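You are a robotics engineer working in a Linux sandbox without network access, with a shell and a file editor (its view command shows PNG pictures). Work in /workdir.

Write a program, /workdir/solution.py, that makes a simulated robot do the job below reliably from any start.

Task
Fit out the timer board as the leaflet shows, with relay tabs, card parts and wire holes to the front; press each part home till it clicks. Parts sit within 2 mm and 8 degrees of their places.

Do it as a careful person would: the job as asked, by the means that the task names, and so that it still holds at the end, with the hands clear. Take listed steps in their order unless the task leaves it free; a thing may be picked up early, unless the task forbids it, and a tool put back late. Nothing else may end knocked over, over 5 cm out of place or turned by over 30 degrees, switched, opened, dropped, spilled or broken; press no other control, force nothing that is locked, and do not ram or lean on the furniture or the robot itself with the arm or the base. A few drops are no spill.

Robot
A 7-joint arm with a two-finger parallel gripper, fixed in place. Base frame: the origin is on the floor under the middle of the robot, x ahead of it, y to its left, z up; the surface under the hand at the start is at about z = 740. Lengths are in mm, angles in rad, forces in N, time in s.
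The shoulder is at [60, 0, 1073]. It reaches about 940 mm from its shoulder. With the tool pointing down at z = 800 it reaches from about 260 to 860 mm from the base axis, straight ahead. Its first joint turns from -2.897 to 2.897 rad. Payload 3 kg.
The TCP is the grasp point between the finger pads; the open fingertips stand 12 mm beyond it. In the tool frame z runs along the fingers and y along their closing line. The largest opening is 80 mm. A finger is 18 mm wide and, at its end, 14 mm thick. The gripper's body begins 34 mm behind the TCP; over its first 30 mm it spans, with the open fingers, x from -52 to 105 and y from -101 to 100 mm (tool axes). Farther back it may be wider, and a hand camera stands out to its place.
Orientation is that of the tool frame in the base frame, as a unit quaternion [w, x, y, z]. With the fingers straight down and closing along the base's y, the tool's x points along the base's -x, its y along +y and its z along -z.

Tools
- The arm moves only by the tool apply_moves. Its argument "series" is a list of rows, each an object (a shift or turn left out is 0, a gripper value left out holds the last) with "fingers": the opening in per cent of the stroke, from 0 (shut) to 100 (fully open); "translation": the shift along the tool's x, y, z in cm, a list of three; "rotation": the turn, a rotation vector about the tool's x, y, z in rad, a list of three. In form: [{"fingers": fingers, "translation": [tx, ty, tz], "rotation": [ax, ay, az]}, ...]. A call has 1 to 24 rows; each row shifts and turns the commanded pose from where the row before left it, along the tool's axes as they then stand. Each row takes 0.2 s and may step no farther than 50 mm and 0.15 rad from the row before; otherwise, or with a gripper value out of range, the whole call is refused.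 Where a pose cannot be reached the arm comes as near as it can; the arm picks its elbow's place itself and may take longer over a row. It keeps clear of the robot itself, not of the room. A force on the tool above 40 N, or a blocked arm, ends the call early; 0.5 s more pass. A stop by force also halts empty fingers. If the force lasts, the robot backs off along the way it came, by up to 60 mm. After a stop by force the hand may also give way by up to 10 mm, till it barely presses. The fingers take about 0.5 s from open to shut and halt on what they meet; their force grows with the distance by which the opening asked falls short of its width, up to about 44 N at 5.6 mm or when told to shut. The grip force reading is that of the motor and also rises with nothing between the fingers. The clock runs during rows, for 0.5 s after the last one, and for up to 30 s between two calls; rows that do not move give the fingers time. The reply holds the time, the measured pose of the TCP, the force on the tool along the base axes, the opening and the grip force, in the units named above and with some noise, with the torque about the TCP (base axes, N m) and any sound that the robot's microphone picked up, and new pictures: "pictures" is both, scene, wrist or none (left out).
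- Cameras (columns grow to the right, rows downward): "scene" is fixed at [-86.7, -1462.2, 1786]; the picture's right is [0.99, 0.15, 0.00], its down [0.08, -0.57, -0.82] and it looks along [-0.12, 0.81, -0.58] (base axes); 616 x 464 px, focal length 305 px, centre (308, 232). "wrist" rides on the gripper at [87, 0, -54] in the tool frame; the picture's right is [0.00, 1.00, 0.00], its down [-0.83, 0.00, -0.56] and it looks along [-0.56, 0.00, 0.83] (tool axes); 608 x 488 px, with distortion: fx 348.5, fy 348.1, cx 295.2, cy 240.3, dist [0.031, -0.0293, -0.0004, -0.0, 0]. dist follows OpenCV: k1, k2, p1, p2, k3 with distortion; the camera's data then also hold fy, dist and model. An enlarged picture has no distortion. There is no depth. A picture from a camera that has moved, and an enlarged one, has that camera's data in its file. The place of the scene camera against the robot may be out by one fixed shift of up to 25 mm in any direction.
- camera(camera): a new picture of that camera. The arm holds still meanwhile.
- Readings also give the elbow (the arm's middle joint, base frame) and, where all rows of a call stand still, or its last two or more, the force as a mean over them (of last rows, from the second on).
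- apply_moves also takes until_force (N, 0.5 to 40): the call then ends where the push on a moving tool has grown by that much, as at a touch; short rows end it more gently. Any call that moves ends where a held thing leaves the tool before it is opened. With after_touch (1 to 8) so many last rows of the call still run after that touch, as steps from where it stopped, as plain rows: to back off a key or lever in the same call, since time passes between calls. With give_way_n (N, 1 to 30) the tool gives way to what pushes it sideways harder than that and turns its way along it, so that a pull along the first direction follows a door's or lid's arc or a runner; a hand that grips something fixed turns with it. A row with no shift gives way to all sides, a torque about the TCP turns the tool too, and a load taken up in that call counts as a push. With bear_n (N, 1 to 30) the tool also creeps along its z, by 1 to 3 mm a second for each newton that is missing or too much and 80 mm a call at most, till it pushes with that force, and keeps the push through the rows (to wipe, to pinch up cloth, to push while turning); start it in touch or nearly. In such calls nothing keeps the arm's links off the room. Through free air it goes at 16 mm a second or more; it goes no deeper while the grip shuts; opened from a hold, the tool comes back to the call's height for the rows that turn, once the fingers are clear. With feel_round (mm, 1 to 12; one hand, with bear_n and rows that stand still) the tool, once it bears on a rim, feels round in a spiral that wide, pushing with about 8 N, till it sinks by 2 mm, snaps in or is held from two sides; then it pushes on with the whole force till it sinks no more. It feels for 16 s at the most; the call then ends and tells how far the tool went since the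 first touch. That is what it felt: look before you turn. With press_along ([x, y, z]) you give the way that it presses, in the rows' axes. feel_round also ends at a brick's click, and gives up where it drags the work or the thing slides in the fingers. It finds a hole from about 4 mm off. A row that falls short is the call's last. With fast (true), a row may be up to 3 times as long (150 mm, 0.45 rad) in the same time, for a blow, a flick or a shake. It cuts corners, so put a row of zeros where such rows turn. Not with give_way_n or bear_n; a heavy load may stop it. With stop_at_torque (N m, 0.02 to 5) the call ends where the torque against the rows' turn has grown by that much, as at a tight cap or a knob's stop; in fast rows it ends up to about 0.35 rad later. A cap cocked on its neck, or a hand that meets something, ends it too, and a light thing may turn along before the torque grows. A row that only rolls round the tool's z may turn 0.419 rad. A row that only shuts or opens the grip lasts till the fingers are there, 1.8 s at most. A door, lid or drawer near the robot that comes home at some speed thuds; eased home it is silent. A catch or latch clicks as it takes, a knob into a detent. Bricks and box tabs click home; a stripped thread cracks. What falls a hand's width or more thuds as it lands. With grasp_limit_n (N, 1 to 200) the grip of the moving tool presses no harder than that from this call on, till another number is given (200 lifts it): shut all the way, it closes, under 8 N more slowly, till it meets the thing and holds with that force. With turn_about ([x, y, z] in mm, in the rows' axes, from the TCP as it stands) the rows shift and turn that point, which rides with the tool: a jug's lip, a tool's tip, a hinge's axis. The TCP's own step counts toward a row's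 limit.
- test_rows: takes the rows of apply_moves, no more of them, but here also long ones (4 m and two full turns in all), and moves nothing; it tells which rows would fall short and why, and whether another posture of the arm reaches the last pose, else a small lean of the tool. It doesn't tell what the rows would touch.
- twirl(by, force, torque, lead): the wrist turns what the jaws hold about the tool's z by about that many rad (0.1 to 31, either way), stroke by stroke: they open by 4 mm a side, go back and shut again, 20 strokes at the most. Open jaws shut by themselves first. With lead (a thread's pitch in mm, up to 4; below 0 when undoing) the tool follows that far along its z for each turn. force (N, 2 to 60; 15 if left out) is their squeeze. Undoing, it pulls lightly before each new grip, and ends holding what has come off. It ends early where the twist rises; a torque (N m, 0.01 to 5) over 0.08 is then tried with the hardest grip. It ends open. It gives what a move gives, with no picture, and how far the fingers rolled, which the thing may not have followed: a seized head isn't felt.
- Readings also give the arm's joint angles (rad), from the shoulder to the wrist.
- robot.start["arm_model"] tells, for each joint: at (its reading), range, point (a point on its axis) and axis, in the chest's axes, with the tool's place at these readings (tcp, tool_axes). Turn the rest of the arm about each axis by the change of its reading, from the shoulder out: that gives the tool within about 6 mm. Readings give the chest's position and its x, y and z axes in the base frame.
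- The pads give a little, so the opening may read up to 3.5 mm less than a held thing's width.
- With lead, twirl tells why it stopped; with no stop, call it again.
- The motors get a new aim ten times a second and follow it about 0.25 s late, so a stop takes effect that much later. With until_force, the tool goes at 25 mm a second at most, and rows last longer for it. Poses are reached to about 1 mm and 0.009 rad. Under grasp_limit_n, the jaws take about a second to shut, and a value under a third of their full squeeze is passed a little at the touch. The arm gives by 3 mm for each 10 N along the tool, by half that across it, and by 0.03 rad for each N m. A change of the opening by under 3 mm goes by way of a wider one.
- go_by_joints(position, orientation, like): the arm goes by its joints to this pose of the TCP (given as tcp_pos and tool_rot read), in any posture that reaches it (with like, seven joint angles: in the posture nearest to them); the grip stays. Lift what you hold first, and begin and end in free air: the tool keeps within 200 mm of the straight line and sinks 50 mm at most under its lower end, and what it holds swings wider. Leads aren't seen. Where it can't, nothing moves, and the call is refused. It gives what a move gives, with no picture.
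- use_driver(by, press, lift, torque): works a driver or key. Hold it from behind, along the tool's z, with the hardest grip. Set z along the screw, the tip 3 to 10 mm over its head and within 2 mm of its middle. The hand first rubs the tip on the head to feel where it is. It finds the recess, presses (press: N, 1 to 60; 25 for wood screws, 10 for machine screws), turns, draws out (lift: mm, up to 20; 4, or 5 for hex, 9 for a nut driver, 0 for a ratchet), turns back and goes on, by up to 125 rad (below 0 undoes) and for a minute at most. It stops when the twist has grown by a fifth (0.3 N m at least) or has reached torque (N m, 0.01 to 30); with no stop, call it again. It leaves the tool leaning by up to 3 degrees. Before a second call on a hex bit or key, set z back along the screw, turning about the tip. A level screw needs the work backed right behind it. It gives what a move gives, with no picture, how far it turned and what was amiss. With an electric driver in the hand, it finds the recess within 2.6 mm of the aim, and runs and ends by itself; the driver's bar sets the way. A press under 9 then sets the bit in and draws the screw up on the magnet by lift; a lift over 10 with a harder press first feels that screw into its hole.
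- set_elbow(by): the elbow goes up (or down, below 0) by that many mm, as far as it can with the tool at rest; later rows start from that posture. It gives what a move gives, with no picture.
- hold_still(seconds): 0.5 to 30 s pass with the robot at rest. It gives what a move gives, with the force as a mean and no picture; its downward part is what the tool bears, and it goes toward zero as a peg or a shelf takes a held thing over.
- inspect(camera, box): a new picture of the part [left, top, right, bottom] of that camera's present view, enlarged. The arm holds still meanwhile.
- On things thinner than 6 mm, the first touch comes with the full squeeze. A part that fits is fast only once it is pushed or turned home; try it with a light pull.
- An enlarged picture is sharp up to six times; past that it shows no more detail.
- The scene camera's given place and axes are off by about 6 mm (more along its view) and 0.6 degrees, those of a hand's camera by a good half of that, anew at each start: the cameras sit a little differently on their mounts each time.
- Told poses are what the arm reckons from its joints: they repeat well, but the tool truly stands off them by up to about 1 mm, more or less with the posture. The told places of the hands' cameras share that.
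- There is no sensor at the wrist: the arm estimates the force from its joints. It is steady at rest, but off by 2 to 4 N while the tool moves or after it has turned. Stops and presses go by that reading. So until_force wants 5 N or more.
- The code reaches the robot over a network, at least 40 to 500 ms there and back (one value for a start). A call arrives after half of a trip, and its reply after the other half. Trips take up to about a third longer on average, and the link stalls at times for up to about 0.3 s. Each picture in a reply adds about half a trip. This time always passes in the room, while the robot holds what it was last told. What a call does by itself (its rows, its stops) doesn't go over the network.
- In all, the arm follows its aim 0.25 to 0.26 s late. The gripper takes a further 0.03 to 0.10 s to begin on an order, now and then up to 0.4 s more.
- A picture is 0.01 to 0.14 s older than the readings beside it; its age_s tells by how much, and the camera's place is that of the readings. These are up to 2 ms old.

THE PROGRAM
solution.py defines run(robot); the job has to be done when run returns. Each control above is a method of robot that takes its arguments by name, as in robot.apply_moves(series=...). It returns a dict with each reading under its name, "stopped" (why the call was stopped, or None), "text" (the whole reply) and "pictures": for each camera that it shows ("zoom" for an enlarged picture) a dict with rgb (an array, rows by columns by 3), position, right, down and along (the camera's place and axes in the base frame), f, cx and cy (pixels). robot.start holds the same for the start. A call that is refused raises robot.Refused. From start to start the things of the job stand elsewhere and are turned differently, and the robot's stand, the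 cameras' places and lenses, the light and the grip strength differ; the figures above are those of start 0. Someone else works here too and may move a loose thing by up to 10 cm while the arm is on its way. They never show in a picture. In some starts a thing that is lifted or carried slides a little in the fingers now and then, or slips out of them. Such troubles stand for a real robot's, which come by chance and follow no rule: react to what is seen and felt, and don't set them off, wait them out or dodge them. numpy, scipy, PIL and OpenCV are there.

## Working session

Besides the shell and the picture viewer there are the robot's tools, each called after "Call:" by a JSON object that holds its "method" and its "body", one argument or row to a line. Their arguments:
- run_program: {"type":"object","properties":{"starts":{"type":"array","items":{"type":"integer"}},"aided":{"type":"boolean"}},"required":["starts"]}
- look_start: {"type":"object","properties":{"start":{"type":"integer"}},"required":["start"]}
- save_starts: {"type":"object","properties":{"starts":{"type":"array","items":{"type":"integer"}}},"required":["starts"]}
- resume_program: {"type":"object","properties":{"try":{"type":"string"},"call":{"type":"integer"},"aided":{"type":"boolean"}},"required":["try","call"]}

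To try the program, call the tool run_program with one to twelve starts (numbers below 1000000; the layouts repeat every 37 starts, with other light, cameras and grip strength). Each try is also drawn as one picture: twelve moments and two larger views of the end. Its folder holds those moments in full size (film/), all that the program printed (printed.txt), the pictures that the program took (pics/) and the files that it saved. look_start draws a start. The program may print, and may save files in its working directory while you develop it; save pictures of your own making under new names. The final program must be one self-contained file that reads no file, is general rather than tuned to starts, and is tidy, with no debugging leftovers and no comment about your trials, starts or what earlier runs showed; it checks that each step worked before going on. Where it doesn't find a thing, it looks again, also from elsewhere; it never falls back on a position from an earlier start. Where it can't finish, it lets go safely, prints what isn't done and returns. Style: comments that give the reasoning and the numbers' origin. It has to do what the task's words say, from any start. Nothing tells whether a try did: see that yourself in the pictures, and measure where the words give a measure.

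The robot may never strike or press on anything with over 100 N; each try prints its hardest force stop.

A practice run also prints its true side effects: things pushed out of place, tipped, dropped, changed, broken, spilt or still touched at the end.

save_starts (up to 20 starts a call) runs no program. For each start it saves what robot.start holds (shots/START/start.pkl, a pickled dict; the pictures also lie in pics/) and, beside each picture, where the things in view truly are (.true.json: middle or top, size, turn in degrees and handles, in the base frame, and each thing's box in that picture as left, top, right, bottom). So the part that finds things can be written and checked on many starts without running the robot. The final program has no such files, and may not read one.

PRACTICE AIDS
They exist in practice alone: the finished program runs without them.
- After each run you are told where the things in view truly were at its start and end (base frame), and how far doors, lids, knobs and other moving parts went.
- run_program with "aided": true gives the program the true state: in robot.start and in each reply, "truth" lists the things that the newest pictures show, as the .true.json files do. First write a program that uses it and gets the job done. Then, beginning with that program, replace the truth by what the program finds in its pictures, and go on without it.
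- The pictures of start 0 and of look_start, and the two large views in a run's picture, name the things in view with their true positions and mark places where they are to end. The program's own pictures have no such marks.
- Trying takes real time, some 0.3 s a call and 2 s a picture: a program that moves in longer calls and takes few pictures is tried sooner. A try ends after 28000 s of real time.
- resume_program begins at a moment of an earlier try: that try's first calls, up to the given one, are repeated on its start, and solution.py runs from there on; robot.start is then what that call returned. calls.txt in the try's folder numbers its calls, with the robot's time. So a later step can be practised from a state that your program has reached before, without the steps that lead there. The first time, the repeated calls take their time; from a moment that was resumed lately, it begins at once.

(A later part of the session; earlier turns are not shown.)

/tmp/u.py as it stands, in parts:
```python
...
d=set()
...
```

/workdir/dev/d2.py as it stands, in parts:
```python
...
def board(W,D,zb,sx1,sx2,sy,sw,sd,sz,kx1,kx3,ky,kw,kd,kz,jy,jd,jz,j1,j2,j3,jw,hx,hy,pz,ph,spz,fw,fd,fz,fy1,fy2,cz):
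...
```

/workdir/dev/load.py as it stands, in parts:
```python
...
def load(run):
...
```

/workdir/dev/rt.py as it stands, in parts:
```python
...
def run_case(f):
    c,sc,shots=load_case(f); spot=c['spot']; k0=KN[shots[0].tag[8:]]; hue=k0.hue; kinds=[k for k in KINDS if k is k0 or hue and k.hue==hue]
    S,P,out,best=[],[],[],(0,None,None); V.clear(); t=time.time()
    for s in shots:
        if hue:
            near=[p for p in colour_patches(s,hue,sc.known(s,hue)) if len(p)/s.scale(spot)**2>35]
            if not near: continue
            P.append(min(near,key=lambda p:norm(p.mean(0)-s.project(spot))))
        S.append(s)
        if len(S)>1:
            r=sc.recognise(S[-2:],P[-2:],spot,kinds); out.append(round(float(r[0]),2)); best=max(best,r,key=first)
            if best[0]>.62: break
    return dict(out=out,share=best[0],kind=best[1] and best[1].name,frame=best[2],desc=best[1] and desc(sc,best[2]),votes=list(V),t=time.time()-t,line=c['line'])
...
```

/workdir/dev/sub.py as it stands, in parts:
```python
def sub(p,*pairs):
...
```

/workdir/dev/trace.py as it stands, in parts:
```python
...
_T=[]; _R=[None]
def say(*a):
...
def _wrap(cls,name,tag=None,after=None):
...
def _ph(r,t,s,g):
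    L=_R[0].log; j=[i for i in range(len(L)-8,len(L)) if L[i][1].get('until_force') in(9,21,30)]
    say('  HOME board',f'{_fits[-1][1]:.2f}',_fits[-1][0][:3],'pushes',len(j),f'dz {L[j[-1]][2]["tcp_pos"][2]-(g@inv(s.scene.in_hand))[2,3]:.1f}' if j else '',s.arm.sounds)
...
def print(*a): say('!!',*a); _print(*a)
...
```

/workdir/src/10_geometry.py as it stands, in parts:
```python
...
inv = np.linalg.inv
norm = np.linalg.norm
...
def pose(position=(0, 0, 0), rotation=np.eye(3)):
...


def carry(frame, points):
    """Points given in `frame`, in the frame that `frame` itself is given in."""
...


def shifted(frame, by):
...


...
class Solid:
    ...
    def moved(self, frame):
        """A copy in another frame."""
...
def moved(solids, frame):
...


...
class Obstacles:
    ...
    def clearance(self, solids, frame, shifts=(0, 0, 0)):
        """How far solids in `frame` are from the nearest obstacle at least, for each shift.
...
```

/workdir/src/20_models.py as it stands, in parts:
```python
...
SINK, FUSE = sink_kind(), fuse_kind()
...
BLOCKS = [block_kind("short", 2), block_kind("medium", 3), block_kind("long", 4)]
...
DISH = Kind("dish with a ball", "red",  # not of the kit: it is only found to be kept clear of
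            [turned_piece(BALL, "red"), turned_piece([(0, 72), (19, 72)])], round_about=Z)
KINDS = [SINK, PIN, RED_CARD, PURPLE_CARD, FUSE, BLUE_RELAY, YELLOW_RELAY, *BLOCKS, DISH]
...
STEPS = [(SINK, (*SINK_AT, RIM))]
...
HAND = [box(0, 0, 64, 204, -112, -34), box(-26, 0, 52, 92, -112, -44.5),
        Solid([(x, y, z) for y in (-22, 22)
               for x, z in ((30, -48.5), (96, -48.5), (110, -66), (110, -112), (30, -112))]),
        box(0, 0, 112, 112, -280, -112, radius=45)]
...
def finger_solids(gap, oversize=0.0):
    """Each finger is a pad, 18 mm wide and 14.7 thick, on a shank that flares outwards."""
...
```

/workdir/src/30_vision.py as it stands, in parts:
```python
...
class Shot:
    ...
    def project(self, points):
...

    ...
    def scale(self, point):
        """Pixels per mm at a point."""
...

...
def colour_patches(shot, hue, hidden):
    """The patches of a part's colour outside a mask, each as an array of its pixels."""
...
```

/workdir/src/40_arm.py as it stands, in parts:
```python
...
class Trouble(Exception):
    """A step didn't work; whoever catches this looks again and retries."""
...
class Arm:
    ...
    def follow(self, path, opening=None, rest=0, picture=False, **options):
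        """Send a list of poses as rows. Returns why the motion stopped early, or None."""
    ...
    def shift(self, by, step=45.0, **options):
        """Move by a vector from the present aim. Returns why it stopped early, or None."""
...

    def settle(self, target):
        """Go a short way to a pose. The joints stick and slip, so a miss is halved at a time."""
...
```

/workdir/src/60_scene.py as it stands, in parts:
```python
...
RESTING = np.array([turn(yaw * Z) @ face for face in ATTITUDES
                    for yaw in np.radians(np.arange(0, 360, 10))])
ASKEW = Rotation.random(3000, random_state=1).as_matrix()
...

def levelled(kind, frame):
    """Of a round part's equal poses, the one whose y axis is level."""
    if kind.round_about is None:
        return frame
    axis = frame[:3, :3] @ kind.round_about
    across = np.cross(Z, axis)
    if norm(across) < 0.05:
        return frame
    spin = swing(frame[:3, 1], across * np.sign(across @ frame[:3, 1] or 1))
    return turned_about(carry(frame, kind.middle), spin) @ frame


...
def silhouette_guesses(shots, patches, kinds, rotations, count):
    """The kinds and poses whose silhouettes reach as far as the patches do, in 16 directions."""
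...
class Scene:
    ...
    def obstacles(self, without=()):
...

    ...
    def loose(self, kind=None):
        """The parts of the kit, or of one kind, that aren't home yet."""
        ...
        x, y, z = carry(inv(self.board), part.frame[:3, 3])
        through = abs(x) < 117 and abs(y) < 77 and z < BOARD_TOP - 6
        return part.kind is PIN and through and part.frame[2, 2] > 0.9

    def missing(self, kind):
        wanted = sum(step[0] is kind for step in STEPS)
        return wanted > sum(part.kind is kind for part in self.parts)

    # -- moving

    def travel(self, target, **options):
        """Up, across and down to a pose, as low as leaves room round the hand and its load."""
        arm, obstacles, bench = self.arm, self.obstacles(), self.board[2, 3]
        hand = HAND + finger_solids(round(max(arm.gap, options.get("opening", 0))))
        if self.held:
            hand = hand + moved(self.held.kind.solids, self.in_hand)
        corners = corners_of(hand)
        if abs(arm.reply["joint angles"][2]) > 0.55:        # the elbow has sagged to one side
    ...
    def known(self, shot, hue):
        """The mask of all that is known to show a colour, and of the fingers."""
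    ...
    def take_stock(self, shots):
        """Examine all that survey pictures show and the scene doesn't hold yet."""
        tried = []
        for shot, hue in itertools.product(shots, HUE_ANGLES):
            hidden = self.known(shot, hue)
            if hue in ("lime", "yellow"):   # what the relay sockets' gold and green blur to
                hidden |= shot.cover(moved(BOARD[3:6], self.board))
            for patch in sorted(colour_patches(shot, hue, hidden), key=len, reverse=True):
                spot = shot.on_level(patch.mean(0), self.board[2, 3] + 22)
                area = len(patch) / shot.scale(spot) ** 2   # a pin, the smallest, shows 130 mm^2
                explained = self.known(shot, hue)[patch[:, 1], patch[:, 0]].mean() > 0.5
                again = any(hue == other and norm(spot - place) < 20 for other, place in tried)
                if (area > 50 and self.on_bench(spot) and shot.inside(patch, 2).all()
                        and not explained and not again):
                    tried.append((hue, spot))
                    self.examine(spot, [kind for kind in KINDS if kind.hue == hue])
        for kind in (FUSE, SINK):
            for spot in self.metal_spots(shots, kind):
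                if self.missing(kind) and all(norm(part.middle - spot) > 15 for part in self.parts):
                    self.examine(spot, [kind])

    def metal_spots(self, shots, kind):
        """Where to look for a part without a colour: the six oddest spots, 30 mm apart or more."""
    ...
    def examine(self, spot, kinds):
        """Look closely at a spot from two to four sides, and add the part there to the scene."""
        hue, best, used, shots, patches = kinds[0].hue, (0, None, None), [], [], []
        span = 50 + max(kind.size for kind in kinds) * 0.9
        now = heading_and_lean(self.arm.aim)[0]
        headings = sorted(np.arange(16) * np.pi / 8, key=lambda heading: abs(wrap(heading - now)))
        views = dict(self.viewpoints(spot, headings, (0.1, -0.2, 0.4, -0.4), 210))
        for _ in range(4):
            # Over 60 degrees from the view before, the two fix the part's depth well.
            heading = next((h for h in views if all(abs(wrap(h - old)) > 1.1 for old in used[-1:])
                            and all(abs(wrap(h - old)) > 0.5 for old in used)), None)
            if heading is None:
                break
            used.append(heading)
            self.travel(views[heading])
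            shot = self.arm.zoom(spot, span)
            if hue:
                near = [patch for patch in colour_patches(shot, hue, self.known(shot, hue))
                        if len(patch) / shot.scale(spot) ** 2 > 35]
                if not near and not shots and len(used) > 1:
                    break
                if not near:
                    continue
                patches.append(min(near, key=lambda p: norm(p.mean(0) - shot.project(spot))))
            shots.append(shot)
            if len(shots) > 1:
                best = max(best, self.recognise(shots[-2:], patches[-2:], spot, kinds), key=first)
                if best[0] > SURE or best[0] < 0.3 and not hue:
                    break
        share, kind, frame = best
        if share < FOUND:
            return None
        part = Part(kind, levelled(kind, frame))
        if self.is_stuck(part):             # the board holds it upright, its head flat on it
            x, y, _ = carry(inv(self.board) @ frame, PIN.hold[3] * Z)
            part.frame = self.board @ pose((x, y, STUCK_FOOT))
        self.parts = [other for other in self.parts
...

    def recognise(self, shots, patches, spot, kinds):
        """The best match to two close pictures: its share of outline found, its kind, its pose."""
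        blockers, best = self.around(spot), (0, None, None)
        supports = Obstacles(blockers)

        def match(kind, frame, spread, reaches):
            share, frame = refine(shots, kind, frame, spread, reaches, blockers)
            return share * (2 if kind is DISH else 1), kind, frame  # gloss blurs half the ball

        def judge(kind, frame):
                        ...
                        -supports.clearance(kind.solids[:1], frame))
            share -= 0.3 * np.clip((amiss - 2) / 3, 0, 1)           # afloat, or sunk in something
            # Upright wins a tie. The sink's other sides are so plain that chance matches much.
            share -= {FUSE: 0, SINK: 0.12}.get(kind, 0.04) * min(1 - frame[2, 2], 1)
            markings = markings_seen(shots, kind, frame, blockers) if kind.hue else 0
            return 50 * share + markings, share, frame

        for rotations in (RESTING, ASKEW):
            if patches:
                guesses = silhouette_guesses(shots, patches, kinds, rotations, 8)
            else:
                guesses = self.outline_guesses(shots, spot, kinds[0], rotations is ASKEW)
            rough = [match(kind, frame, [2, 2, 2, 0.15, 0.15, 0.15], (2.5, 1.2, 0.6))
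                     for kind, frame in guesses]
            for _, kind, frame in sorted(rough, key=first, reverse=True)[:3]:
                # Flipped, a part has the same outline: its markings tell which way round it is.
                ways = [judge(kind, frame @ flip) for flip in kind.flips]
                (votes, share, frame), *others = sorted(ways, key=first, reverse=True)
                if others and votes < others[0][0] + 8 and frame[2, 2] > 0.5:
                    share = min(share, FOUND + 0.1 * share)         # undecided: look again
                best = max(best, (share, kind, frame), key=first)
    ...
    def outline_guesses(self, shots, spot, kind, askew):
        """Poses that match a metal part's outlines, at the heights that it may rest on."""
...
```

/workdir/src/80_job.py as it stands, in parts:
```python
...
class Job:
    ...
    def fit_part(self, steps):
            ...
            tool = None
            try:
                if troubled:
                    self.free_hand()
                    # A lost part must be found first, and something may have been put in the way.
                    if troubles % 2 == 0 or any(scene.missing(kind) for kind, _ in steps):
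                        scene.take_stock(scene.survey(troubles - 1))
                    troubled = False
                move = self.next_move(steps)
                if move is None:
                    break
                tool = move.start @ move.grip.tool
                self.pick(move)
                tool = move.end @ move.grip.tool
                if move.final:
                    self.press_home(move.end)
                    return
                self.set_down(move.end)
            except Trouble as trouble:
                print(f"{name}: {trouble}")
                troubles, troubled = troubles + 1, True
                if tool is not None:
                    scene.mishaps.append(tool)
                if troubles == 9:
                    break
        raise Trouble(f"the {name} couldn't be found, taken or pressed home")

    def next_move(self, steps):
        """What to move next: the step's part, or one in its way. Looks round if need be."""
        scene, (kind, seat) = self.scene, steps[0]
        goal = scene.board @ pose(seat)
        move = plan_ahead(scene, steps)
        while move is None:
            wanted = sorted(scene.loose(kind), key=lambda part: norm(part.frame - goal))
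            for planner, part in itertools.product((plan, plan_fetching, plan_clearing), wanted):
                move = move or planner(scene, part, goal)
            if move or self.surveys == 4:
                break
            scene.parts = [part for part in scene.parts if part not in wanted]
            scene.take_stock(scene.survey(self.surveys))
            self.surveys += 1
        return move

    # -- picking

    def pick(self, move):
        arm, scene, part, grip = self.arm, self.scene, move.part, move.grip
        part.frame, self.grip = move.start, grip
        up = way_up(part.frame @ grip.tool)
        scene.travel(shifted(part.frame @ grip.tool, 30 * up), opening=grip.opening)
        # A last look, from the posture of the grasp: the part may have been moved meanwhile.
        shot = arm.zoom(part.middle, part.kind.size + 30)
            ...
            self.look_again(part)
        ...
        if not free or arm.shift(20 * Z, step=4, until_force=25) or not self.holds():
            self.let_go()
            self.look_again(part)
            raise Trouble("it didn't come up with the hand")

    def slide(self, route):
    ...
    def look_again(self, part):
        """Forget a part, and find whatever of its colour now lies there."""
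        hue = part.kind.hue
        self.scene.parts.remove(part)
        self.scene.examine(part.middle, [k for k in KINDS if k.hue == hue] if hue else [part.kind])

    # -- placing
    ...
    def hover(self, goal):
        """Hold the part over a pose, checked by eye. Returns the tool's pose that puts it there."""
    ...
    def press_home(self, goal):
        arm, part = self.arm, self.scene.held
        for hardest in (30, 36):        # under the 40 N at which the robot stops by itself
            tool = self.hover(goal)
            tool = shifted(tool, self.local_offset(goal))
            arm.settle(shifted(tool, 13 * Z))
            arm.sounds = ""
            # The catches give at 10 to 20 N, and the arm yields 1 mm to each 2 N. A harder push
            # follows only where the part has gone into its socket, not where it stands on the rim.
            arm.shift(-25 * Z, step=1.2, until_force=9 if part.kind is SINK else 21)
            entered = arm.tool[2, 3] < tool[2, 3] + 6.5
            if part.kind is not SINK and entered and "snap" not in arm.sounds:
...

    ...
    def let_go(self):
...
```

```bash
cd /workdir && cp -r src tmp/src_024 && cat > /tmp/e.py <<'E'
exec(open('/workdir/dev/sub.py').read())
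sub('80_job.py',
('''                move = self.next_move(steps)
                if move is None:
''','''                move = self.next_move(steps)
                if troubles and self.fell_home(*steps[0]):
                    return
                if move is None:
'''),
('''    # -- picking
''','''    def fell_home(self, kind, seat):
        """Whether a part that slipped over its seat was heard to click and is seen to sit there."""
        goal = self.scene.board @ pose(seat)
        for part in self.scene.loose(kind) if "snap" in self.arm.sounds else ():
            off = min(norm(carry(part.frame @ twin - goal, kind.corners), axis=1).max()
                      for twin in kind.twins)
            if off < 3:                 # a picture's error; on a rim it would be 8 mm or more
                part.frame, part.seated = goal, True
                return True
        return False

    # -- picking
'''),
('''        part.frame, self.grip = move.start, grip
''','''        part.frame, self.grip, arm.sounds = move.start, grip, ""
'''),
('''            arm.sounds = ""
            # The catches''','''            # The catches'''))
E
./py /tmp/e.py; awk 'length>100 {print FILENAME":"FNR": "$0}' src/*.py; cat > dev/hide.py <<'E'
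# stress hook: a part clicks home, but the program is told that it slipped
_ph0=Job.press_home
def _ph1(s,goal):
    part=s.scene.held; _ph0(s,goal)
    if part.kind is not SINK and not getattr(s,'_hid',{}).get(id(part.kind)):
        s._hid={**getattr(s,'_hid',{}),id(part.kind):1}
        part.seated=False; s.scene.parts.remove(part); say('DROPPED home',part.kind.name); raise Trouble('hidden by the hook')
Job.press_home=_ph1
_wrap(Job,'fell_home',after=lambda r,t,s,k,q:say('!! fell_home',k.name,r))
E
./build "$(cat dev/hide.py)"
```

```text
(no output)
```

Call:
{"method": "run_program", "body": {
  "starts": [49,50],
  "aided": false
}}

```text
start 49: the program ran to its end; ended at 2676 s after 1129 calls; force stops 0; side effects: none; picture: runs/025_start49/film.png
truly, at the start (base frame, mm): finned heat sink middle [542.0, 139.0, 753.0], turned 143.0 degrees; orange push pin middle [402.0, 203.0, 751.0], turned -65.0 degrees; red display card middle [400.0, 449.0, 770.0], turned -45.0 degrees; purple logic card middle [436.0, 485.0, 770.0], turned -45.0 degrees; cartridge fuse middle [770.0, 159.0, 756.0], turned -45.0 degrees; cartridge fuse middle [743.0, 132.0, 756.0], turned -45.0 degrees; blue relay middle [383.0, 300.0, 761.0], turned -141.0 degrees; yellow relay middle [481.0, 244.0, 761.0], turned 31.0 degrees; blue relay middle [474.0, 185.0, 761.0], turned -97.0 degrees; short terminal block middle [602.0, 84.0, 751.0], turned 113.0 degrees; medium terminal block middle [653.0, 371.0, 751.0], turned 114.0 degrees; long terminal block middle [706.0, 309.0, 751.0], turned -95.0 degrees; leaflet middle [729.0, 469.0, 873.0], turned -44.0 degrees
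truly, at the end (base frame, mm): finned heat sink middle [650.0, 268.0, 781.0], turned -45.0 degrees; orange push pin middle [671.0, 247.0, 773.0], turned -138.0 degrees; orange push pin middle [629.0, 289.0, 773.0], turned -150.0 degrees; red display card middle [553.0, 378.0, 785.0], turned -46.0 degrees; purple logic card middle [602.0, 330.0, 785.0], turned -45.0 degrees; cartridge fuse middle [585.0, 203.0, 769.0], turned -45.0 degrees; cartridge fuse middle [611.0, 228.0, 769.0], turned -45.0 degrees; blue relay middle [508.0, 350.0, 781.0], turned -45.0 degrees; yellow relay middle [535.0, 323.0, 781.0], turned -45.0 degrees; blue relay middle [562.0, 296.0, 781.0], turned -45.0 degrees; short terminal block middle [469.0, 313.0, 772.0], turned -45.0 degrees; medium terminal block middle [494.0, 288.0, 772.0], turned -46.0 degrees; long terminal block middle [527.0, 255.0, 772.0], turned -45.0 degrees; leaflet middle [729.0, 469.0, 873.0], turned -44.0 degrees; red trackball ball middle [796.0, 18.0, 764.0], turned 35.0 degrees
push pin: hidden by the hook
red display card: hidden by the hook
purple logic card: hidden by the hook
fuse: hidden by the hook
fuse: no click, 10.1 mm short
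fuse: no click, 10.7 mm short
fuse: it doesn't click home
fuse: no click, 10.0 mm short
fuse: no click, 10.8 mm short
fuse: it doesn't click home
fuse: no click, 10.8 mm short
fuse: no click, 10.9 mm short
fuse: it doesn't click home
fuse: no click, 9.7 mm short
fuse: no click, 10.8 mm short
fuse: it doesn't click home
fuse: no click, 11.0 mm short
fuse: no click, 10.4 mm short
fuse: it doesn't click home
fuse: it met something as it was set down
fuse: no click, 10.6 mm short
fuse: no click, 11.2 mm short
fuse: it doesn't click home
fuse: no click, 10.3 mm short
fuse: no click, 10.9 mm short
fuse: it doesn't click home
fuse: no click, 10.6 mm short
fuse: no click, 11.4 mm short
fuse: it doesn't click home
GAVE UP the fuse couldn't be found, taken or pressed home
blue relay: hidden by the hook
yellow relay: hidden by the hook
short terminal block: hidden by the hook
GAVE UP the short terminal block couldn't be found, taken or pressed home
medium terminal block: hidden by the hook
GAVE UP the medium terminal block couldn't be found, taken or pressed home
long terminal block: hidden by the hook
GAVE UP the long terminal block couldn't be found, taken or pressed home
All parts are fitted.

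start 50: the program ran to its end; ended at 2891 s after 1332 calls; force stops 0; side effects: none; picture: runs/025_start50/film.png
truly, at the start (base frame, mm): finned heat sink middle [586.0, 211.0, 753.0], turned -57.0 degrees; orange push pin middle [677.0, 461.0, 751.0], turned 140.0 degrees; orange push pin middle [597.0, 544.0, 751.0], turned 118.0 degrees; red display card middle [470.0, 520.0, 770.0], turned -45.0 degrees; purple logic card middle [507.0, 556.0, 770.0], turned -45.0 degrees; cartridge fuse middle [841.0, 230.0, 756.0], turned -45.0 degrees; cartridge fuse middle [814.0, 203.0, 756.0], turned -45.0 degrees; blue relay middle [500.0, 372.0, 761.0], turned 50.0 degrees; yellow relay middle [514.0, 241.0, 761.0], turned 48.0 degrees; blue relay middle [459.0, 326.0, 761.0], turned -76.0 degrees; short terminal block middle [691.0, 69.0, 751.0], turned 105.0 degrees; medium terminal block middle [810.0, 344.0, 751.0], turned -125.0 degrees; long terminal block middle [837.0, 304.0, 751.0], turned 113.0 degrees
truly, at the end (base frame, mm): finned heat sink middle [721.0, 339.0, 781.0], turned 135.0 degrees; orange push pin middle [742.0, 318.0, 773.0], turned 83.0 degrees; orange push pin middle [699.0, 360.0, 773.0], turned 45.0 degrees; red display card middle [624.0, 449.0, 785.0], turned -45.0 degrees; purple logic card middle [673.0, 401.0, 785.0], turned -45.0 degrees; cartridge fuse middle [656.0, 273.0, 769.0], turned 135.0 degrees; cartridge fuse middle [681.0, 299.0, 769.0], turned -45.0 degrees; blue relay middle [579.0, 421.0, 781.0], turned -45.0 degrees; yellow relay middle [606.0, 394.0, 781.0], turned -45.0 degrees; blue relay middle [633.0, 367.0, 781.0], turned -45.0 degrees; short terminal block middle [540.0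, 384.0, 772.0], turned -45.0 degrees; medium terminal block middle [565.0, 359.0, 772.0], turned -45.0 degrees; long terminal block middle [598.0, 326.0, 772.0], turned -45.0 degrees; leaflet middle [824.0, 517.0, 873.0], turned -45.0 degrees; red trackball ball middle [856.0, 85.0, 764.0], turned 27.0 degrees; small white dish middle [856.0, 85.0, 750.0], turned 27.0 degrees
heat sink: the arm stopped on its way (stopped in row 9: the held thing left the tool; the commanded pose is now the measured one)
push pin: hidden by the hook
push pin: no click, 8.7 mm short
push pin: no click, 7.8 mm short
push pin: it doesn't click home
push pin: as it is held now, the hand would be in the way
red display card: hidden by the hook
purple logic card: hidden by the hook
fuse: hidden by the hook
fuse: no click, 9.6 mm short
fuse: no click, 10.1 mm short
fuse: it doesn't click home
fuse: no click, 10.5 mm short
fuse: no click, 11.4 mm short
fuse: it doesn't click home
fuse: no click, 10.9 mm short
fuse: no click, 10.9 mm short
fuse: it doesn't click home
fuse: no click, 10.1 mm short
fuse: no click, 10.8 mm short
fuse: it doesn't click home
fuse: no click, 10.7 mm short
fuse: no click, 10.7 mm short
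fuse: it doesn't click home
fuse: no click, 11.0 mm short
fuse: no click, 10.8 mm short
fuse: it doesn't click home
fuse: no click, 10.5 mm short
fuse: no click, 11.0 mm short
fuse: it doesn't click home
fuse: no click, 10.4 mm short
fuse: no click, 10.6 mm short
fuse: it doesn't click home
GAVE UP the fuse couldn't be found, taken or pressed home
blue relay: hidden by the hook
yellow relay: it didn't come up with the hand
yellow relay: hidden by the hook
short terminal block: hidden by the hook
GAVE UP the short terminal block couldn't be found, taken or pressed home
medium terminal block: hidden by the hook
GAVE UP the medium terminal block couldn't be found, taken or pressed home
long terminal block: hidden by the hook
All parts are fitted.
```

```bash
cd /workdir; for s in 49 50; do echo == $s; sed -E 's/ +/ /g; s/terminal block/blk/' runs/025_start$s/trace.txt | awk '/DROPPED/{n=9} n>0{print substr($0,1,120); n--}' | grep -v "picked\|in hand\|HOME\|hidden by"; done
```

```text
== 49
[132] DROPPED home push pin
[139] examine orange [0.82] push pin [39.7 41.7 21.7] yaw 174 tilt 1
[139] MOVE push pin own 0.4 final w 13 [ 0. 0. 26.5] pick h 174 lean 1 put h -180 lean 0 cpu 0
[139] !! fell_home push pin True
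[139] MOVE push pin own 0.4 final w 13 [ 0. 0. 26.5] pick h 176 lean 1 put h -180 lean 0 cpu 0
[179] DROPPED home red display card
[186] examine red [0.71] red display card [-76.5 54.5 19.3] yaw -0 tilt 1
[194] examine lime [0.0, 0.0, 0.0] NOTHING at [-47.8 44.4 22. ]
[194] MOVE red display card own 0.0 final w 1.6 [ 0. 0. 48.] pick h -0 lean 1 put h 0 lean 0 cpu 0
[194] !! fell_home red display card True
[194] MOVE purple logic card own 0.0 final w 1.6 [ 0. 0. 48.] pick h -180 lean 3 put h -180 lean 0 cpu 0
[211] DROPPED home purple logic card
[218] examine purple [0.69] purple logic card [-8.5 53.8 19.1] yaw -0 tilt 1
[227] examine lime [0.0, 0.0] NOTHING at [-47.4 42.6 22. ]
[227] MOVE purple logic card own 0.0 final w 1.6 [ 0. 0. 48.] pick h -0 lean 1 put h 0 lean 0 cpu 0
[227] !! fell_home purple logic card True
[227] MOVE fuse own 0.8 final w 9.8 [ 3.1 0. 15.5] pick h 0 lean 30 put h 0 lean 30 cpu 2
[248] DROPPED home fuse
[260] examine lime [0.0, 0.0, 0.0] NOTHING at [-48.2 43.4 22. ]
[264] examine fuse [0.26] NOTHING at [232. 11.5 16. ]
[268] examine fuse [0.28] NOTHING at [232. 11.5 16. ]
[272] examine fuse [0.0] NOTHING at [-1.4 96.2 15. ]
[279] examine fuse [0.4, 0.7] fuse [ 51.1 -72.5 5.2] yaw 180 tilt 0
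[279] MOVE fuse own 0.0 final w 9.8 [ 0. 0. 11.2] pick h 0 lean 1 put h -180 lean 0 cpu 10
[279] !! fell_home fuse False
[687] DROPPED home blue relay
[694] examine blue [0.93] blue relay [-88.3 0.2 20.7] yaw -0 tilt 0
[702] examine lime [0.0, 0.0] NOTHING at [-48.7 42.9 22. ]
[711] examine lime [0.0, 0.0] NOTHING at [-76.7 26.6 22. ]
[711] MOVE blue relay own 0.0 final w 28 [ 0. 0. 35.] pick h -0 lean 0 put h 0 lean 0 cpu 0
[711] !! fell_home blue relay True
[711] MOVE yellow relay own 0.1 final w 28 [ 0. 0. 37.] pick h 76 lean 1 put h 0 lean 0 cpu 0
[733] DROPPED home yellow relay
[740] examine yellow [0.86] yellow relay [-50.2 0.1 20.6] yaw -0 tilt 1
[749] examine lime [0.05, 0.0, 0.01] NOTHING at [-64.6 34.7 22. ]
[749] MOVE yellow relay own 0.0 final w 28 [ 0. 0. 35.] pick h 180 lean 1 put h -180 lean 0 cpu 0
[749] !! fell_home yellow relay True
[749] MOVE blue relay own 0.0 final w 28 [ 0. 0. 35.] pick h 128 lean 1 put h -180 lean 0 cpu 0
[789] DROPPED home short blk
[801] examine lime [0.0, 0.0, 0.0] NOTHING at [-53.9 35. 22. ]
[810] examine lime [0.0] NOTHING at [-89.2 36.2 22. ]
[819] examine lime [0.0, 0.16] NOTHING at [-34.5 -1.2 22. ]
[831] examine lime [0.0, 0.0, 0.0] NOTHING at [-54.3 34.7 22. ]
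[840] examine lime [0.02] NOTHING at [-90.7 34.7 22. ]
[851] examine orange [0.0] NOTHING at [-77.1 56.8 22. ]
[856] examine orange [] NOTHING at [67.8 41.2 22. ]
[903] DROPPED home medium blk
[915] examine lime [0.0, 0.0, 0.0] NOTHING at [-57.1 33.9 22. ]
[924] examine lime [0.0, 0.06, 0.0] NOTHING at [-34.7 -0.6 22. ]
[932] examine lime [0.0, 0.0, 0.0] NOTHING at [-44.9 -18.1 22. ]
[944] examine lime [0.0, 0.0, 0.04] NOTHING at [-57.6 33.6 22. ]
[953] examine lime [0.0, 0.05, 0.0] NOTHING at [-35.1 2.2 22. ]
[960] examine orange [] NOTHING at [-42.9 59.5 22. ]
[971] examine lime [0.0, 0.0, 0.0] NOTHING at [-68.9 -21.4 22. ]
[1034] DROPPED home long blk
[1046] examine lime [0.0, 0.0, 0.0] NOTHING at [-60.1 33.4 22. ]
[1054] examine lime [0.05, 0.0, 0.03] NOTHING at [-47.3 -17.9 22. ]
[1066] examine lime [0.12, 0.56, 0.13] medium blk [ -4.5 -53.3 20.4] yaw -0 tilt 1
[1075] examine lime [0.1, 0.05, 0.09] NOTHING at [-60.8 35.1 22. ]
[1084] examine lime [0.0, 0.2, 0.04] NOTHING at [-33.7 5.6 22. ]
[1094] examine orange [0.0] NOTHING at [-79.2 57. 22. ]
[1105] examine lime [0.11, 0.0, 0.0] NOTHING at [-66.5 -20.3 22. ]
== 50
[136] DROPPED home push pin
[143] examine orange [0.75] push pin [36. 42.9 21.4] yaw 169 tilt 11
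[143] MOVE push pin own 0.4 final w 13 [ 1.6 0. 26.4] pick h -176 lean 3 put h -180 lean 10 cpu 0
[143] !! fell_home push pin False
[163] !! push pin: no click, 8.7 mm short
[311] DROPPED home red display card
[318] examine red [0.76] red display card [-76.1 53.9 20. ] yaw 0 tilt 0
[318] MOVE red display card own 0.0 final w 1.6 [ 0. 0. 48.] pick h 0 lean 0 put h 0 lean 0 cpu 0
[318] !! fell_home red display card True
[318] MOVE purple logic card own 0.0 final w 1.6 [ 0. 0. 48.] pick h -180 lean 3 put h -180 lean 0 cpu 0
[333] DROPPED home purple logic card
[340] examine purple [0.73] purple logic card [-8.3 53.7 19.9] yaw -0 tilt 0
[340] MOVE purple logic card own 0.0 final w 1.6 [ 0. 0. 48.] pick h -0 lean 0 put h 0 lean 0 cpu 0
[340] !! fell_home purple logic card True
[340] MOVE fuse own 0.0 final w 9.8 [ 0. 0. 11.2] pick h -0 lean 0 put h 0 lean 0 cpu 0
[359] DROPPED home fuse
[372] examine fuse [0.33, 0.12, 0.16] NOTHING at [232. 11.5 16. ]
[376] examine fuse [0.24] NOTHING at [232. 11.5 16. ]
[385] examine fuse [0.3, 0.25, 0.18] NOTHING at [ 6.7 93.8 15. ]
[389] examine fuse [0.03] NOTHING at [-127.8 -139.7 15. ]
[397] examine fuse [0.34, 0.45, 0.61] fuse [96.8 68.3 18.9] yaw 177 tilt 9
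[397] MOVE fuse own 0.1 final w 9.8 [ 0. 0. 13.2] pick h 180 lean 15 put h -180 lean 0 cpu 8
[397] !! fell_home fuse False
[800] DROPPED home blue relay
[807] examine blue [0.96] blue relay [-88. -0.1 20.1] yaw -1 tilt 0
[807] MOVE blue relay own 0.0 final w 28 [ 0. 0. 35.] pick h 179 lean 0 put h -180 lean 0 cpu 0
[807] !! fell_home blue relay True
[807] MOVE yellow relay own 0.0 final w 28 [ 0. 0. 35.] pick h 93 lean 0 put h 0 lean 0 cpu 0
[822] examine yellow [0.89] yellow relay [ -42.4 -169.6 -0. ] yaw 88 tilt 0
[822] !! yellow relay: it didn't come up with the hand
[822] MOVE yellow relay own 0.0 final w 28 [ 0. 0. 35.] pick h 88 lean 0 put h 0 lean 0 cpu 0
[842] DROPPED home yellow relay
[850] examine yellow [0.75] yellow relay [-49.7 0. 20.3] yaw 0 tilt 0
[859] examine lime [0.0, 0.05] NOTHING at [-84.6 32.5 22. ]
[859] MOVE yellow relay own 0.0 final w 28 [ 0. 0. 35.] pick h -180 lean 0 put h -180 lean 0 cpu 0
[859] !! fell_home yellow relay True
[859] MOVE blue relay own 0.0 final w 28 [ 0. 0. 35.] pick h 149 lean 0 put h -180 lean 0 cpu 0
[903] DROPPED home short blk
[915] examine lime [0.04, 0.0, 0.0] NOTHING at [-47. 37.1 22. ]
[923] examine lime [0.0, 0.0, 0.0] NOTHING at [-44.6 -18.3 22. ]
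[933] examine lime [0.01, 0.0, 0.0] NOTHING at [-89.1 37. 22. ]
[941] examine lime [0.0, 0.0, 0.0] NOTHING at [-25.5 -24.9 22. ]
[953] examine lime [0.04, 0.0, 0.0] NOTHING at [-51.1 36.3 22. ]
[962] examine lime [0.0, 0.0] NOTHING at [-47. -17.8 22. ]
[970] examine lime [0.13, 0.0] NOTHING at [-89.6 37.3 22. ]
[1094] DROPPED home medium blk
[1106] examine lime [0.05, 0.0, 0.0] NOTHING at [-48.4 37. 22. ]
[1115] examine lime [0.06, 0.02, 0.1] NOTHING at [-45.5 -18.4 22. ]
[1123] examine lime [0.11, 0.04] NOTHING at [-89. 36.3 22. ]
[1133] examine lime [0.0, 0.0, 0.0] NOTHING at [-25.2 -25.4 22. ]
[1145] examine lime [0.01, 0.0, 0.0] NOTHING at [-50.5 37.9 22. ]
[1153] examine lime [0.03, 0.0, 0.0] NOTHING at [-47.4 -18. 22. ]
[1163] examine lime [0.0, 0.01, 0.05] NOTHING at [-89. 37.7 22. ]
[1254] DROPPED home long blk
[1266] examine lime [0.09, 0.0, 0.0] NOTHING at [-49.1 36.6 22. ]
[1275] examine lime [0.04, 0.0] NOTHING at [-85.2 33.1 22. ]
[1283] examine lime [0.0, 0.0, 0.06] NOTHING at [-47.5 -18. 22. ]
[1293] examine lime [0.12, 0.13, 0.0] NOTHING at [-24.9 -25.4 22. ]
[1305] examine lime [0.04, 0.0, 0.0] NOTHING at [-50. 37.4 22. ]
[1314] examine lime [0.03, 0.05, 0.17] NOTHING at [-46.9 -18.2 22. ]
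[1323] examine lime [0.0, 0.0, 0.0] NOTHING at [-87.2 34.6 22. ]
```

```bash
cd /workdir && T=550 ./py - <<'E'
exec(open('dev/load.py').read())
np.set_printoptions(precision=0)
for f in sorted(glob.glob('runs/0[12]*/log.pkl')):
    d=os.path.dirname(f)
    if int(f[5:8])<12 or not os.path.exists(d+'/scene.pkl'): continue
    L=pickle.load(open(f,'rb')); B=pickle.load(open(d+'/scene.pkl','rb'))['board']; last=''
    for i,(n,k,r) in enumerate(L):
        if (r['tag'] or '').startswith('pick'): last=r['tag'][5:]
        s=r.get('stopped') or ''
        if 'left the tool' in s and k['series'][0]['fingers']==0 and all(x['fingers']==0 for x in L[i-1][1].get('series',[])):
            p=carry(inv(B),r['tcp_pos']); ds=min(norm(p[:2]-np.array(q[:2])) for kk,q in STEPS if kk.name==last)
            print(d[5:],i,last,r['tag'],p,'seat dist',round(ds),s[11:18],len(k['series']),r.get('heard') or '')
E
```

```text
012_start15 185 push pin pick push pin [-11.  -4.  56.] seat dist 68 row 6:  6 
012_start15 228 push pin pick push pin [-11.  -6.  56.] seat dist 70 row 6:  6 
012_start15 242 push pin pick push pin [-9. -6. 56.] seat dist 68 row 6:  6 
012_start15 302 push pin pick push pin [-10.  -6.  52.] seat dist 70 row 6:  6 
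012_start15 350 push pin pick push pin [-9. -8. 54.] seat dist 70 row 6:  6 
012_start15 502 push pin pick push pin [-9. -6. 55.] seat dist 69 row 6:  6 
012_start15 551 push pin pick push pin [-10.  -6.  55.] seat dist 70 row 6:  6 
012_start15 568 push pin pick push pin [-11.  -5.  54.] seat dist 69 row 6:  6 
012_start15 588 push pin pick push pin [-9. -5. 51.] seat dist 68 row 5:  6 
012_start21 105 push pin pick push pin [ 59. -32.  59.] seat dist 77 row 6:  6 
012_start21 137 push pin pick push pin [ 61. -32.  61.] seat dist 77 row 6:  6 
012_start21 183 push pin pick push pin [ 61. -32.  60.] seat dist 76 row 6:  6 
012_start21 210 push pin pick push pin [ 59. -34.  60.] seat dist 79 row 6:  6 
012_start21 226 push pin pick push pin [ 60. -31.  60.] seat dist 76 row 6:  6 
012_start21 261 push pin pick push pin [ 59. -33.  61.] seat dist 77 row 6:  6 
012_start21 295 push pin pick push pin [ 58. -34.  60.] seat dist 78 row 6:  6 
012_start21 421 push pin pick push pin [ 58. -33.  61.] seat dist 77 row 6:  6 
012_start5 116 push pin pick push pin [-52. -32.  55.] seat dist 118 row 6:  6 
012_start5 136 push pin pick push pin [-51. -29.  56.] seat dist 116 row 6:  6 
012_start5 153 push pin pick push pin [-52. -32.  55.] seat dist 118 row 6:  6 
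012_start5 169 push pin pick push pin [-53. -35.  55.] seat dist 120 row 6:  6 
012_start5 193 push pin pick push pin [-53. -33.  55.] seat dist 120 row 6:  6 
012_start5 209 push pin pick push pin [-52. -32.  57.] seat dist 118 row 6:  6 
012_start5 241 push pin pick push pin [-52. -36.  55.] seat dist 121 row 6:  6 
012_start5 258 push pin pick push pin [-52. -38.  57.] seat dist 122 row 6:  6 
012_start5 297 push pin pick push pin [-51. -33.  55.] seat dist 118 row 6:  6 
012_start5 339 push pin pick push pin [-51. -33.  54.] seat dist 118 row 6:  6 
012_start5 355 push pin pick push pin [-51. -37.  55.] seat dist 120 row 6:  6 
012_start5 394 push pin pick push pin [-52. -37.  55.] seat dist 121 row 6:  6 
012_start5 570 push pin pick push pin [-56. -31.  58.] seat dist 121 row 6:  6 
012_start5 590 push pin pick push pin [-52. -39.  53.] seat dist 122 row 6:  6 
012_start5 638 push pin pick push pin [-52. -39.  55.] seat dist 122 row 6:  6 
012_start5 656 push pin pick push pin [-52. -39.  57.] seat dist 123 row 6:  6 
012_start5 679 push pin pick push pin [-54. -43.  54.] seat dist 127 row 6:  6 
012_start5 699 push pin pick push pin [-50. -36.  58.] seat dist 119 row 6:  6 
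012_start5 738 push pin pick push pin [-52. -41.  51.] seat dist 123 row 5:  6 
012_start6 224 push pin press [-106.   42.   92.] seat dist 146 row 3:  16 
012_start8 112 push pin pick push pin [-55. -33.  54.] seat dist 121 row 6:  6 
012_start8 124 push pin pick push pin [-54. -33.  56.] seat dist 120 row 6:  6 
012_start8 145 push pin pick push pin [-54. -35.  56.] seat dist 122 row 6:  6 
012_start8 163 push pin pick push pin [-55. -35.  56.] seat dist 122 row 6:  6 
012_start8 244 push pin pick push pin [-55. -40.  55.] seat dist 126 row 6:  6 
012_start8 256 push pin pick push pin [-57. -34.  56.] seat dist 123 row 6:  6 
012_start8 276 push pin pick push pin [-56. -35.  56.] seat dist 123 row 6:  6 
012_start8 292 push pin pick push pin [-54. -32.  55.] seat dist 120 row 6:  6 
012_start8 313 push pin pick push pin [-55. -39.  57.] seat dist 125 row 6:  6 
012_start8 352 push pin pick push pin [-56. -35.  57.] seat dist 123 row 6:  6 
012_start8 543 push pin pick push pin [-56. -43.  54.] seat dist 128 row 6:  6 
012_start8 563 push pin pick push pin [-58. -41.  54.] seat dist 128 row 6:  6 
012_start8 602 push pin pick push pin [-59. -42.  54.] seat dist 129 row 6:  6 
012_start8 642 push pin pick push pin [-59. -42.  51.] seat dist 130 row 5:  6 
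012_start8 692 push pin pick push pin [-59. -43.  54.] seat dist 130 row 6:  6 
017_start10 279 yellow relay press [-42. -40.  89.] seat dist 41 row 18: 24 
017_start13 298 blue relay press [-11.   3. 108.] seat dist 3 row 11: 11 
017_start2 254 blue relay press [-20. -38.  89.] seat dist 39 row 7:  9 
017_start5 390 long terminal block None [-351. -153.   57.] seat dist 357 row 23: 23 thud
018_start24 79 heat sink press [ 138. -115.   74.] seat dist 171 row 8:  22 
018_start25 370 long terminal block press [ 87.  60. 111.] seat dist 148 row 11: 24 
018_start27 95 heat sink press [-1. 23. 76.] seat dist 73 row 14: 19 
018_start30 275 blue relay press [-105. -114.  118.] seat dist 115 row 7:  21 
018_start34 158 push pin pick push pin [ -7. -29.  41.] seat dist 86 row 1:  1 
018_start36 281 blue relay press [-181. -141.   78.] seat dist 169 row 3:  21 
019_start12 87 medium terminal block None [33. 80. 78.] seat dist 160 row 7:  24 
020_start11 546 blue relay press [-216.  -83.  118.] seat dist 152 row 13: 24 thud
020_start11 644 blue relay None [-331. -128.  121.] seat dist 275 row 24: 24 
020_start2 135 push pin press [39. 42. 80.] seat dist 1 row 21: 21 
020_start2 404 blue relay press [-23. -53.  89.] seat dist 55 row 11: 15 
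020_start22 196 push pin press [-79. -44.  81.] seat dist 147 row 24: 24 
024_start43 340 short terminal block press [-91. -54.  56.] seat dist 1 row 3:  21 snap
024_start44 357 medium terminal block press [-101.  -68.   78.] seat dist 50 row 18: 22 
025_start50 82 medium terminal block None [137.  29.  78.] seat dist 208 row 9:  19 
```

```bash
cd /workdir && cp tmp/src_024/80_job.py src/80_job.py && cat > /tmp/e.py <<'E'
exec(open('/workdir/dev/sub.py').read())
sub('80_job.py',
('''        part.frame, self.grip = move.start, grip
''','''        part.frame, self.grip, arm.sounds = move.start, grip, ""
'''),
('''            arm.sounds = ""
            # The catches''','''            # The catches'''),
('''                if move.final:
                    self.press_home(move.end)
                    return
''','''                if move.final:
                    self.press_home(move.end)
                    self.let_go()
                    move.part.frame, move.part.seated = move.end, True
                    return
'''),
('''        arm, part = self.arm, self.scene.held
        for hardest in (30, 36):        # under the 40 N at which the robot stops by itself
            tool = self.hover(goal)
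''','''        arm, part = self.arm, self.scene.held
        for hardest in (30, 36):        # under the 40 N at which the robot stops by itself
            try:
                tool = self.hover(goal)
            except Trouble:
                # A part that slips right over its seat can drop in and click home by itself.
                if "snap" in arm.sounds and norm((arm.tool @ self.scene.in_hand - goal)[:2, 3]) < 5:
                    return
                raise
'''),
('''                self.let_go()
                part.frame, part.seated = goal, True
                return
''','''                return
'''),
('''            scene.parts = [part for part in scene.parts if part not in wanted]
''','''            # It may have been taken for another of its colour, so those are all looked at anew.
            doubtful = [part for part in scene.loose() if part.kind in look_alikes(kind)]
            scene.parts = [part for part in scene.parts if part not in doubtful]
'''),
('''        hue = part.kind.hue
        self.scene.parts.remove(part)
        self.scene.examine(part.middle, [k for k in KINDS if k.hue == hue] if hue else [part.kind])
''','''        self.scene.parts.remove(part)
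        self.scene.examine(part.middle, look_alikes(part.kind))
'''))
sub('60_scene.py',
('''def levelled(''','''def look_alikes(kind):
    return [other for other in KINDS if other.hue == kind.hue] if kind.hue else [kind]


def levelled('''),
('''    # -- moving
''','''    def empty_seats(self, kinds):
        """The kinds and poses of the parts that are still to be fitted."""
        seats = [(kind, self.board @ pose(seat)) for kind, seat in STEPS if kind in kinds]
        return [(kind, frame) for kind, frame in seats
                if not any(part.seated and np.allclose(part.frame, frame) for part in self.parts)]

    # -- moving
'''),
('''        for kind in (FUSE, SINK):
            for spot in self.metal_spots(shots, kind):
''','''        # Having slipped on to its socket, a block or a fuse can't be told from that at a distance.
        for kind, frame in self.empty_seats([FUSE, *BLOCKS]) if self.mishaps else ():
            if any(self.missing(other) for other in look_alikes(kind)):
                self.examine(carry(frame, kind.middle), look_alikes(kind))
        for kind in (FUSE, SINK):
            for spot in self.metal_spots(shots, kind):
'''),
('''        hue, best, used, shots, patches = kinds[0].hue, (0, None, None), [], [], []
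''','''        kinds = [kind for kind in kinds if kind is DISH or self.empty_seats([kind])]
        if not kinds:
            return None
        # Near its seat, a part may sit in that, or on its way in, or on the rim.
        in_seat = [(kind, shifted(frame, rise * Z)) for kind, frame in self.empty_seats(kinds)
                   if norm(carry(frame, kind.middle) - spot) < 20 for rise in (0, 4, 8)]
        hue, best, used, shots, patches = kinds[0].hue, (0, None, None), [], [], []
'''),
('''            if hue:
                near = [patch for patch in colour_patches(shot, hue, self.known(shot, hue))
                        if len(patch) / shot.scale(spot) ** 2 > 35]
                if not near and not shots and len(used) > 1:
                    break
                if not near:
                    continue
                patches.append(min(near, key=lambda p: norm(p.mean(0) - shot.project(spot))))
            shots.append(shot)
            if len(shots) > 1:
                best = max(best, self.recognise(shots[-2:], patches[-2:], spot, kinds), key=first)
''','''            patch = self.nearest_patch(shot, hue, spot) if hue else None
            if hue and patch is None and not in_seat:
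                if not shots and len(used) > 1:
                    break
                continue
            shots.append(shot)
            patches.append(patch)
            if len(shots) > 1:
                seen = self.recognise(shots[-2:], patches[-2:], spot, kinds, in_seat)
                best = max(best, seen, key=first)
'''),
('''    def recognise(self, shots, patches, spot, kinds):
''','''    def nearest_patch(self, shot, hue, spot):
        patches = [patch for patch in colour_patches(shot, hue, self.known(shot, hue))
                   if len(patch) / shot.scale(spot) ** 2 > 35]
        return min(patches, key=lambda p: norm(p.mean(0) - shot.project(spot)), default=None)

    def recognise(self, shots, patches, spot, kinds, likely):
'''),
('''            if patches:
                guesses = silhouette_guesses(shots, patches, kinds, rotations, 8)
            else:
                guesses = self.outline_guesses(shots, spot, kinds[0], rotations is ASKEW)
''','''            guesses = list(likely) if rotations is RESTING else []
            if kinds[0].hue is None:
                guesses += self.outline_guesses(shots, spot, kinds[0], rotations is ASKEW)
            elif all(patch is not None for patch in patches):
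                guesses += silhouette_guesses(shots, patches, kinds, rotations, 8)
'''))
E
./py /tmp/e.py; awk 'length>100 {print FILENAME":"FNR": "$0}' src/*.py; ./py /tmp/u.py; sed -i 's/sc.recognise(S\[-2:\],P\[-2:\],spot,kinds)/sc.recognise(S[-2:],P[-2:],spot,kinds,[])/' dev/rt.py; grep -n "_ph\b\|def _ph" dev/trace.py; head -3 runs/024_start38/calls.txt; grep "MOVE fuse\|MOVE short" runs/024_start{38,44,45,42}/trace.txt | cut -c1-90; ls dev
```

```text
unused ['_', '__init__', 'run']
undefined ['trouble']
41:def _ph(r,t,s,g):
44:_wrap(Job,'press_home','press',after=_ph)
1 5.0 s apply_moves
2 9.5 s apply_moves
3 12.2 s apply_moves
runs/024_start38/trace.txt:[216] MOVE fuse own 0.0 final w 9.8 [ 0.   0.  11.2] pick h -18
runs/024_start38/trace.txt:[238] MOVE fuse own 0.0 final w 9.8 [ 0.   0.  11.2] pick h 180
runs/024_start38/trace.txt:[323] MOVE short terminal block own 0.1 final w 13 [ 0.   0.  2
runs/024_start44/trace.txt:[194] MOVE fuse own 0.0 final w 9.8 [ 0.   0.  11.2] pick h -0 
runs/024_start44/trace.txt:[214] MOVE fuse own 0.0 final w 9.8 [ 0.   0.  11.2] pick h 0 l
runs/024_start44/trace.txt:[293] MOVE short terminal block own 0.1 final w 13 [ 0.   0.  2
runs/024_start45/trace.txt:[205] MOVE fuse own 0.0 final w 9.8 [ 0.   0.  11.2] pick h 180
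runs/024_start45/trace.txt:[229] MOVE fuse own 0.0 final w 9.8 [ 0.   0.  11.2] pick h -18
runs/024_start45/trace.txt:[312] MOVE short terminal block own 0.4 final w 13 [-5.2  0.  2
runs/024_start42/trace.txt:[214] MOVE fuse own 0.0 final w 9.8 [ 0.   0.  11.2] pick h 0 l
runs/024_start42/trace.txt:[237] MOVE fuse own 0.0 final w 9.8 [ 0.   0.  11.2] pick h 0 l
runs/024_start42/trace.txt:[322] MOVE short terminal block own 0.1 final w 13 [ 0.   0.  2
ba.py
base.py
calls.py
cases.py
collect.py
d1.py
d2.py
d3.py
dimfit.py
drop.py
exp1.py
exp2.py
exp3.py
hand.py
handtest.py
hide.py
load.py
mc.py
mm.py
moves.py
multi.py
ortho.py
pics.py
plantest.py
rec.py
rectest.py
rt.py
rtdiff.py
sheet.py
show.py
snaps.py
spots.py
stuck.py
sub.py
sum.py
t1.py
trace.py
why.py
why2.py
```

```bash
cd /workdir && cat > dev/near.py <<'E'
# stress hook: parts fall at or near their seats; empty seats are examined first
import os as _os
_rng=np.random.default_rng(int.from_bytes(_os.urandom(4),'little'))
_ph0=Job.press_home; _done=set()
def _ph1(s,goal):
    part=s.scene.held; key=tuple(goal[:3,3].round())
    if key in _done or _rng.random()>(1 if part.kind in BLOCKS+[FUSE] else .3): _done.add(key); return _ph0(s,goal)
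    _done.add(key); a=s.arm; tool=s.hover(goal); off=np.zeros(3); h=_rng.uniform(13,22)
    if _rng.random()<.5:
        for _ in range(30):
            t=_rng.uniform(0,6.3); off=_rng.uniform(2,22)*np.array([np.cos(t),np.sin(t),0]); h=_rng.uniform(22,35)
            if s.scene.obstacles().clearance(HAND+finger_solids(s.grip.opening+4)+moved(part.kind.solids,s.scene.in_hand),shifted(tool,off+h*Z))>2: break
        else: off*=0
        a.settle(shifted(tool,h*Z))
    a.settle(shifted(tool,off+h*Z)); a.follow([],opening=a.gap+8,rest=1); a.shift(25*Z); a.follow([],opening=0,rest=2)
    say('DROPPED',part.kind.name,'off',off@s.scene.board[:3,:3],'h',round(h),a.sounds)
    return _ph0(s,goal)
Job.press_home=_ph1
_fp1=Job.fit_part
def _fp2(s,steps):
    k,seat=steps[0]
    if k in BLOCKS+[FUSE]:
        sc=s.scene; old=list(sc.parts); say('!! empty seat:'); r=sc.examine(carry(sc.board@pose(seat),k.middle),look_alikes(k)); say('!!',_T[-1]); sc.parts=old
    _fp1(s,steps)
Job.fit_part=_fp2
E
sed -i 's/j=\[i for i in range(len(L)-8,len(L))/j=[i for i in range(len(L)-5,len(L))/' dev/trace.py; ./build "$(cat dev/near.py)"
```

```text
(no output)
```

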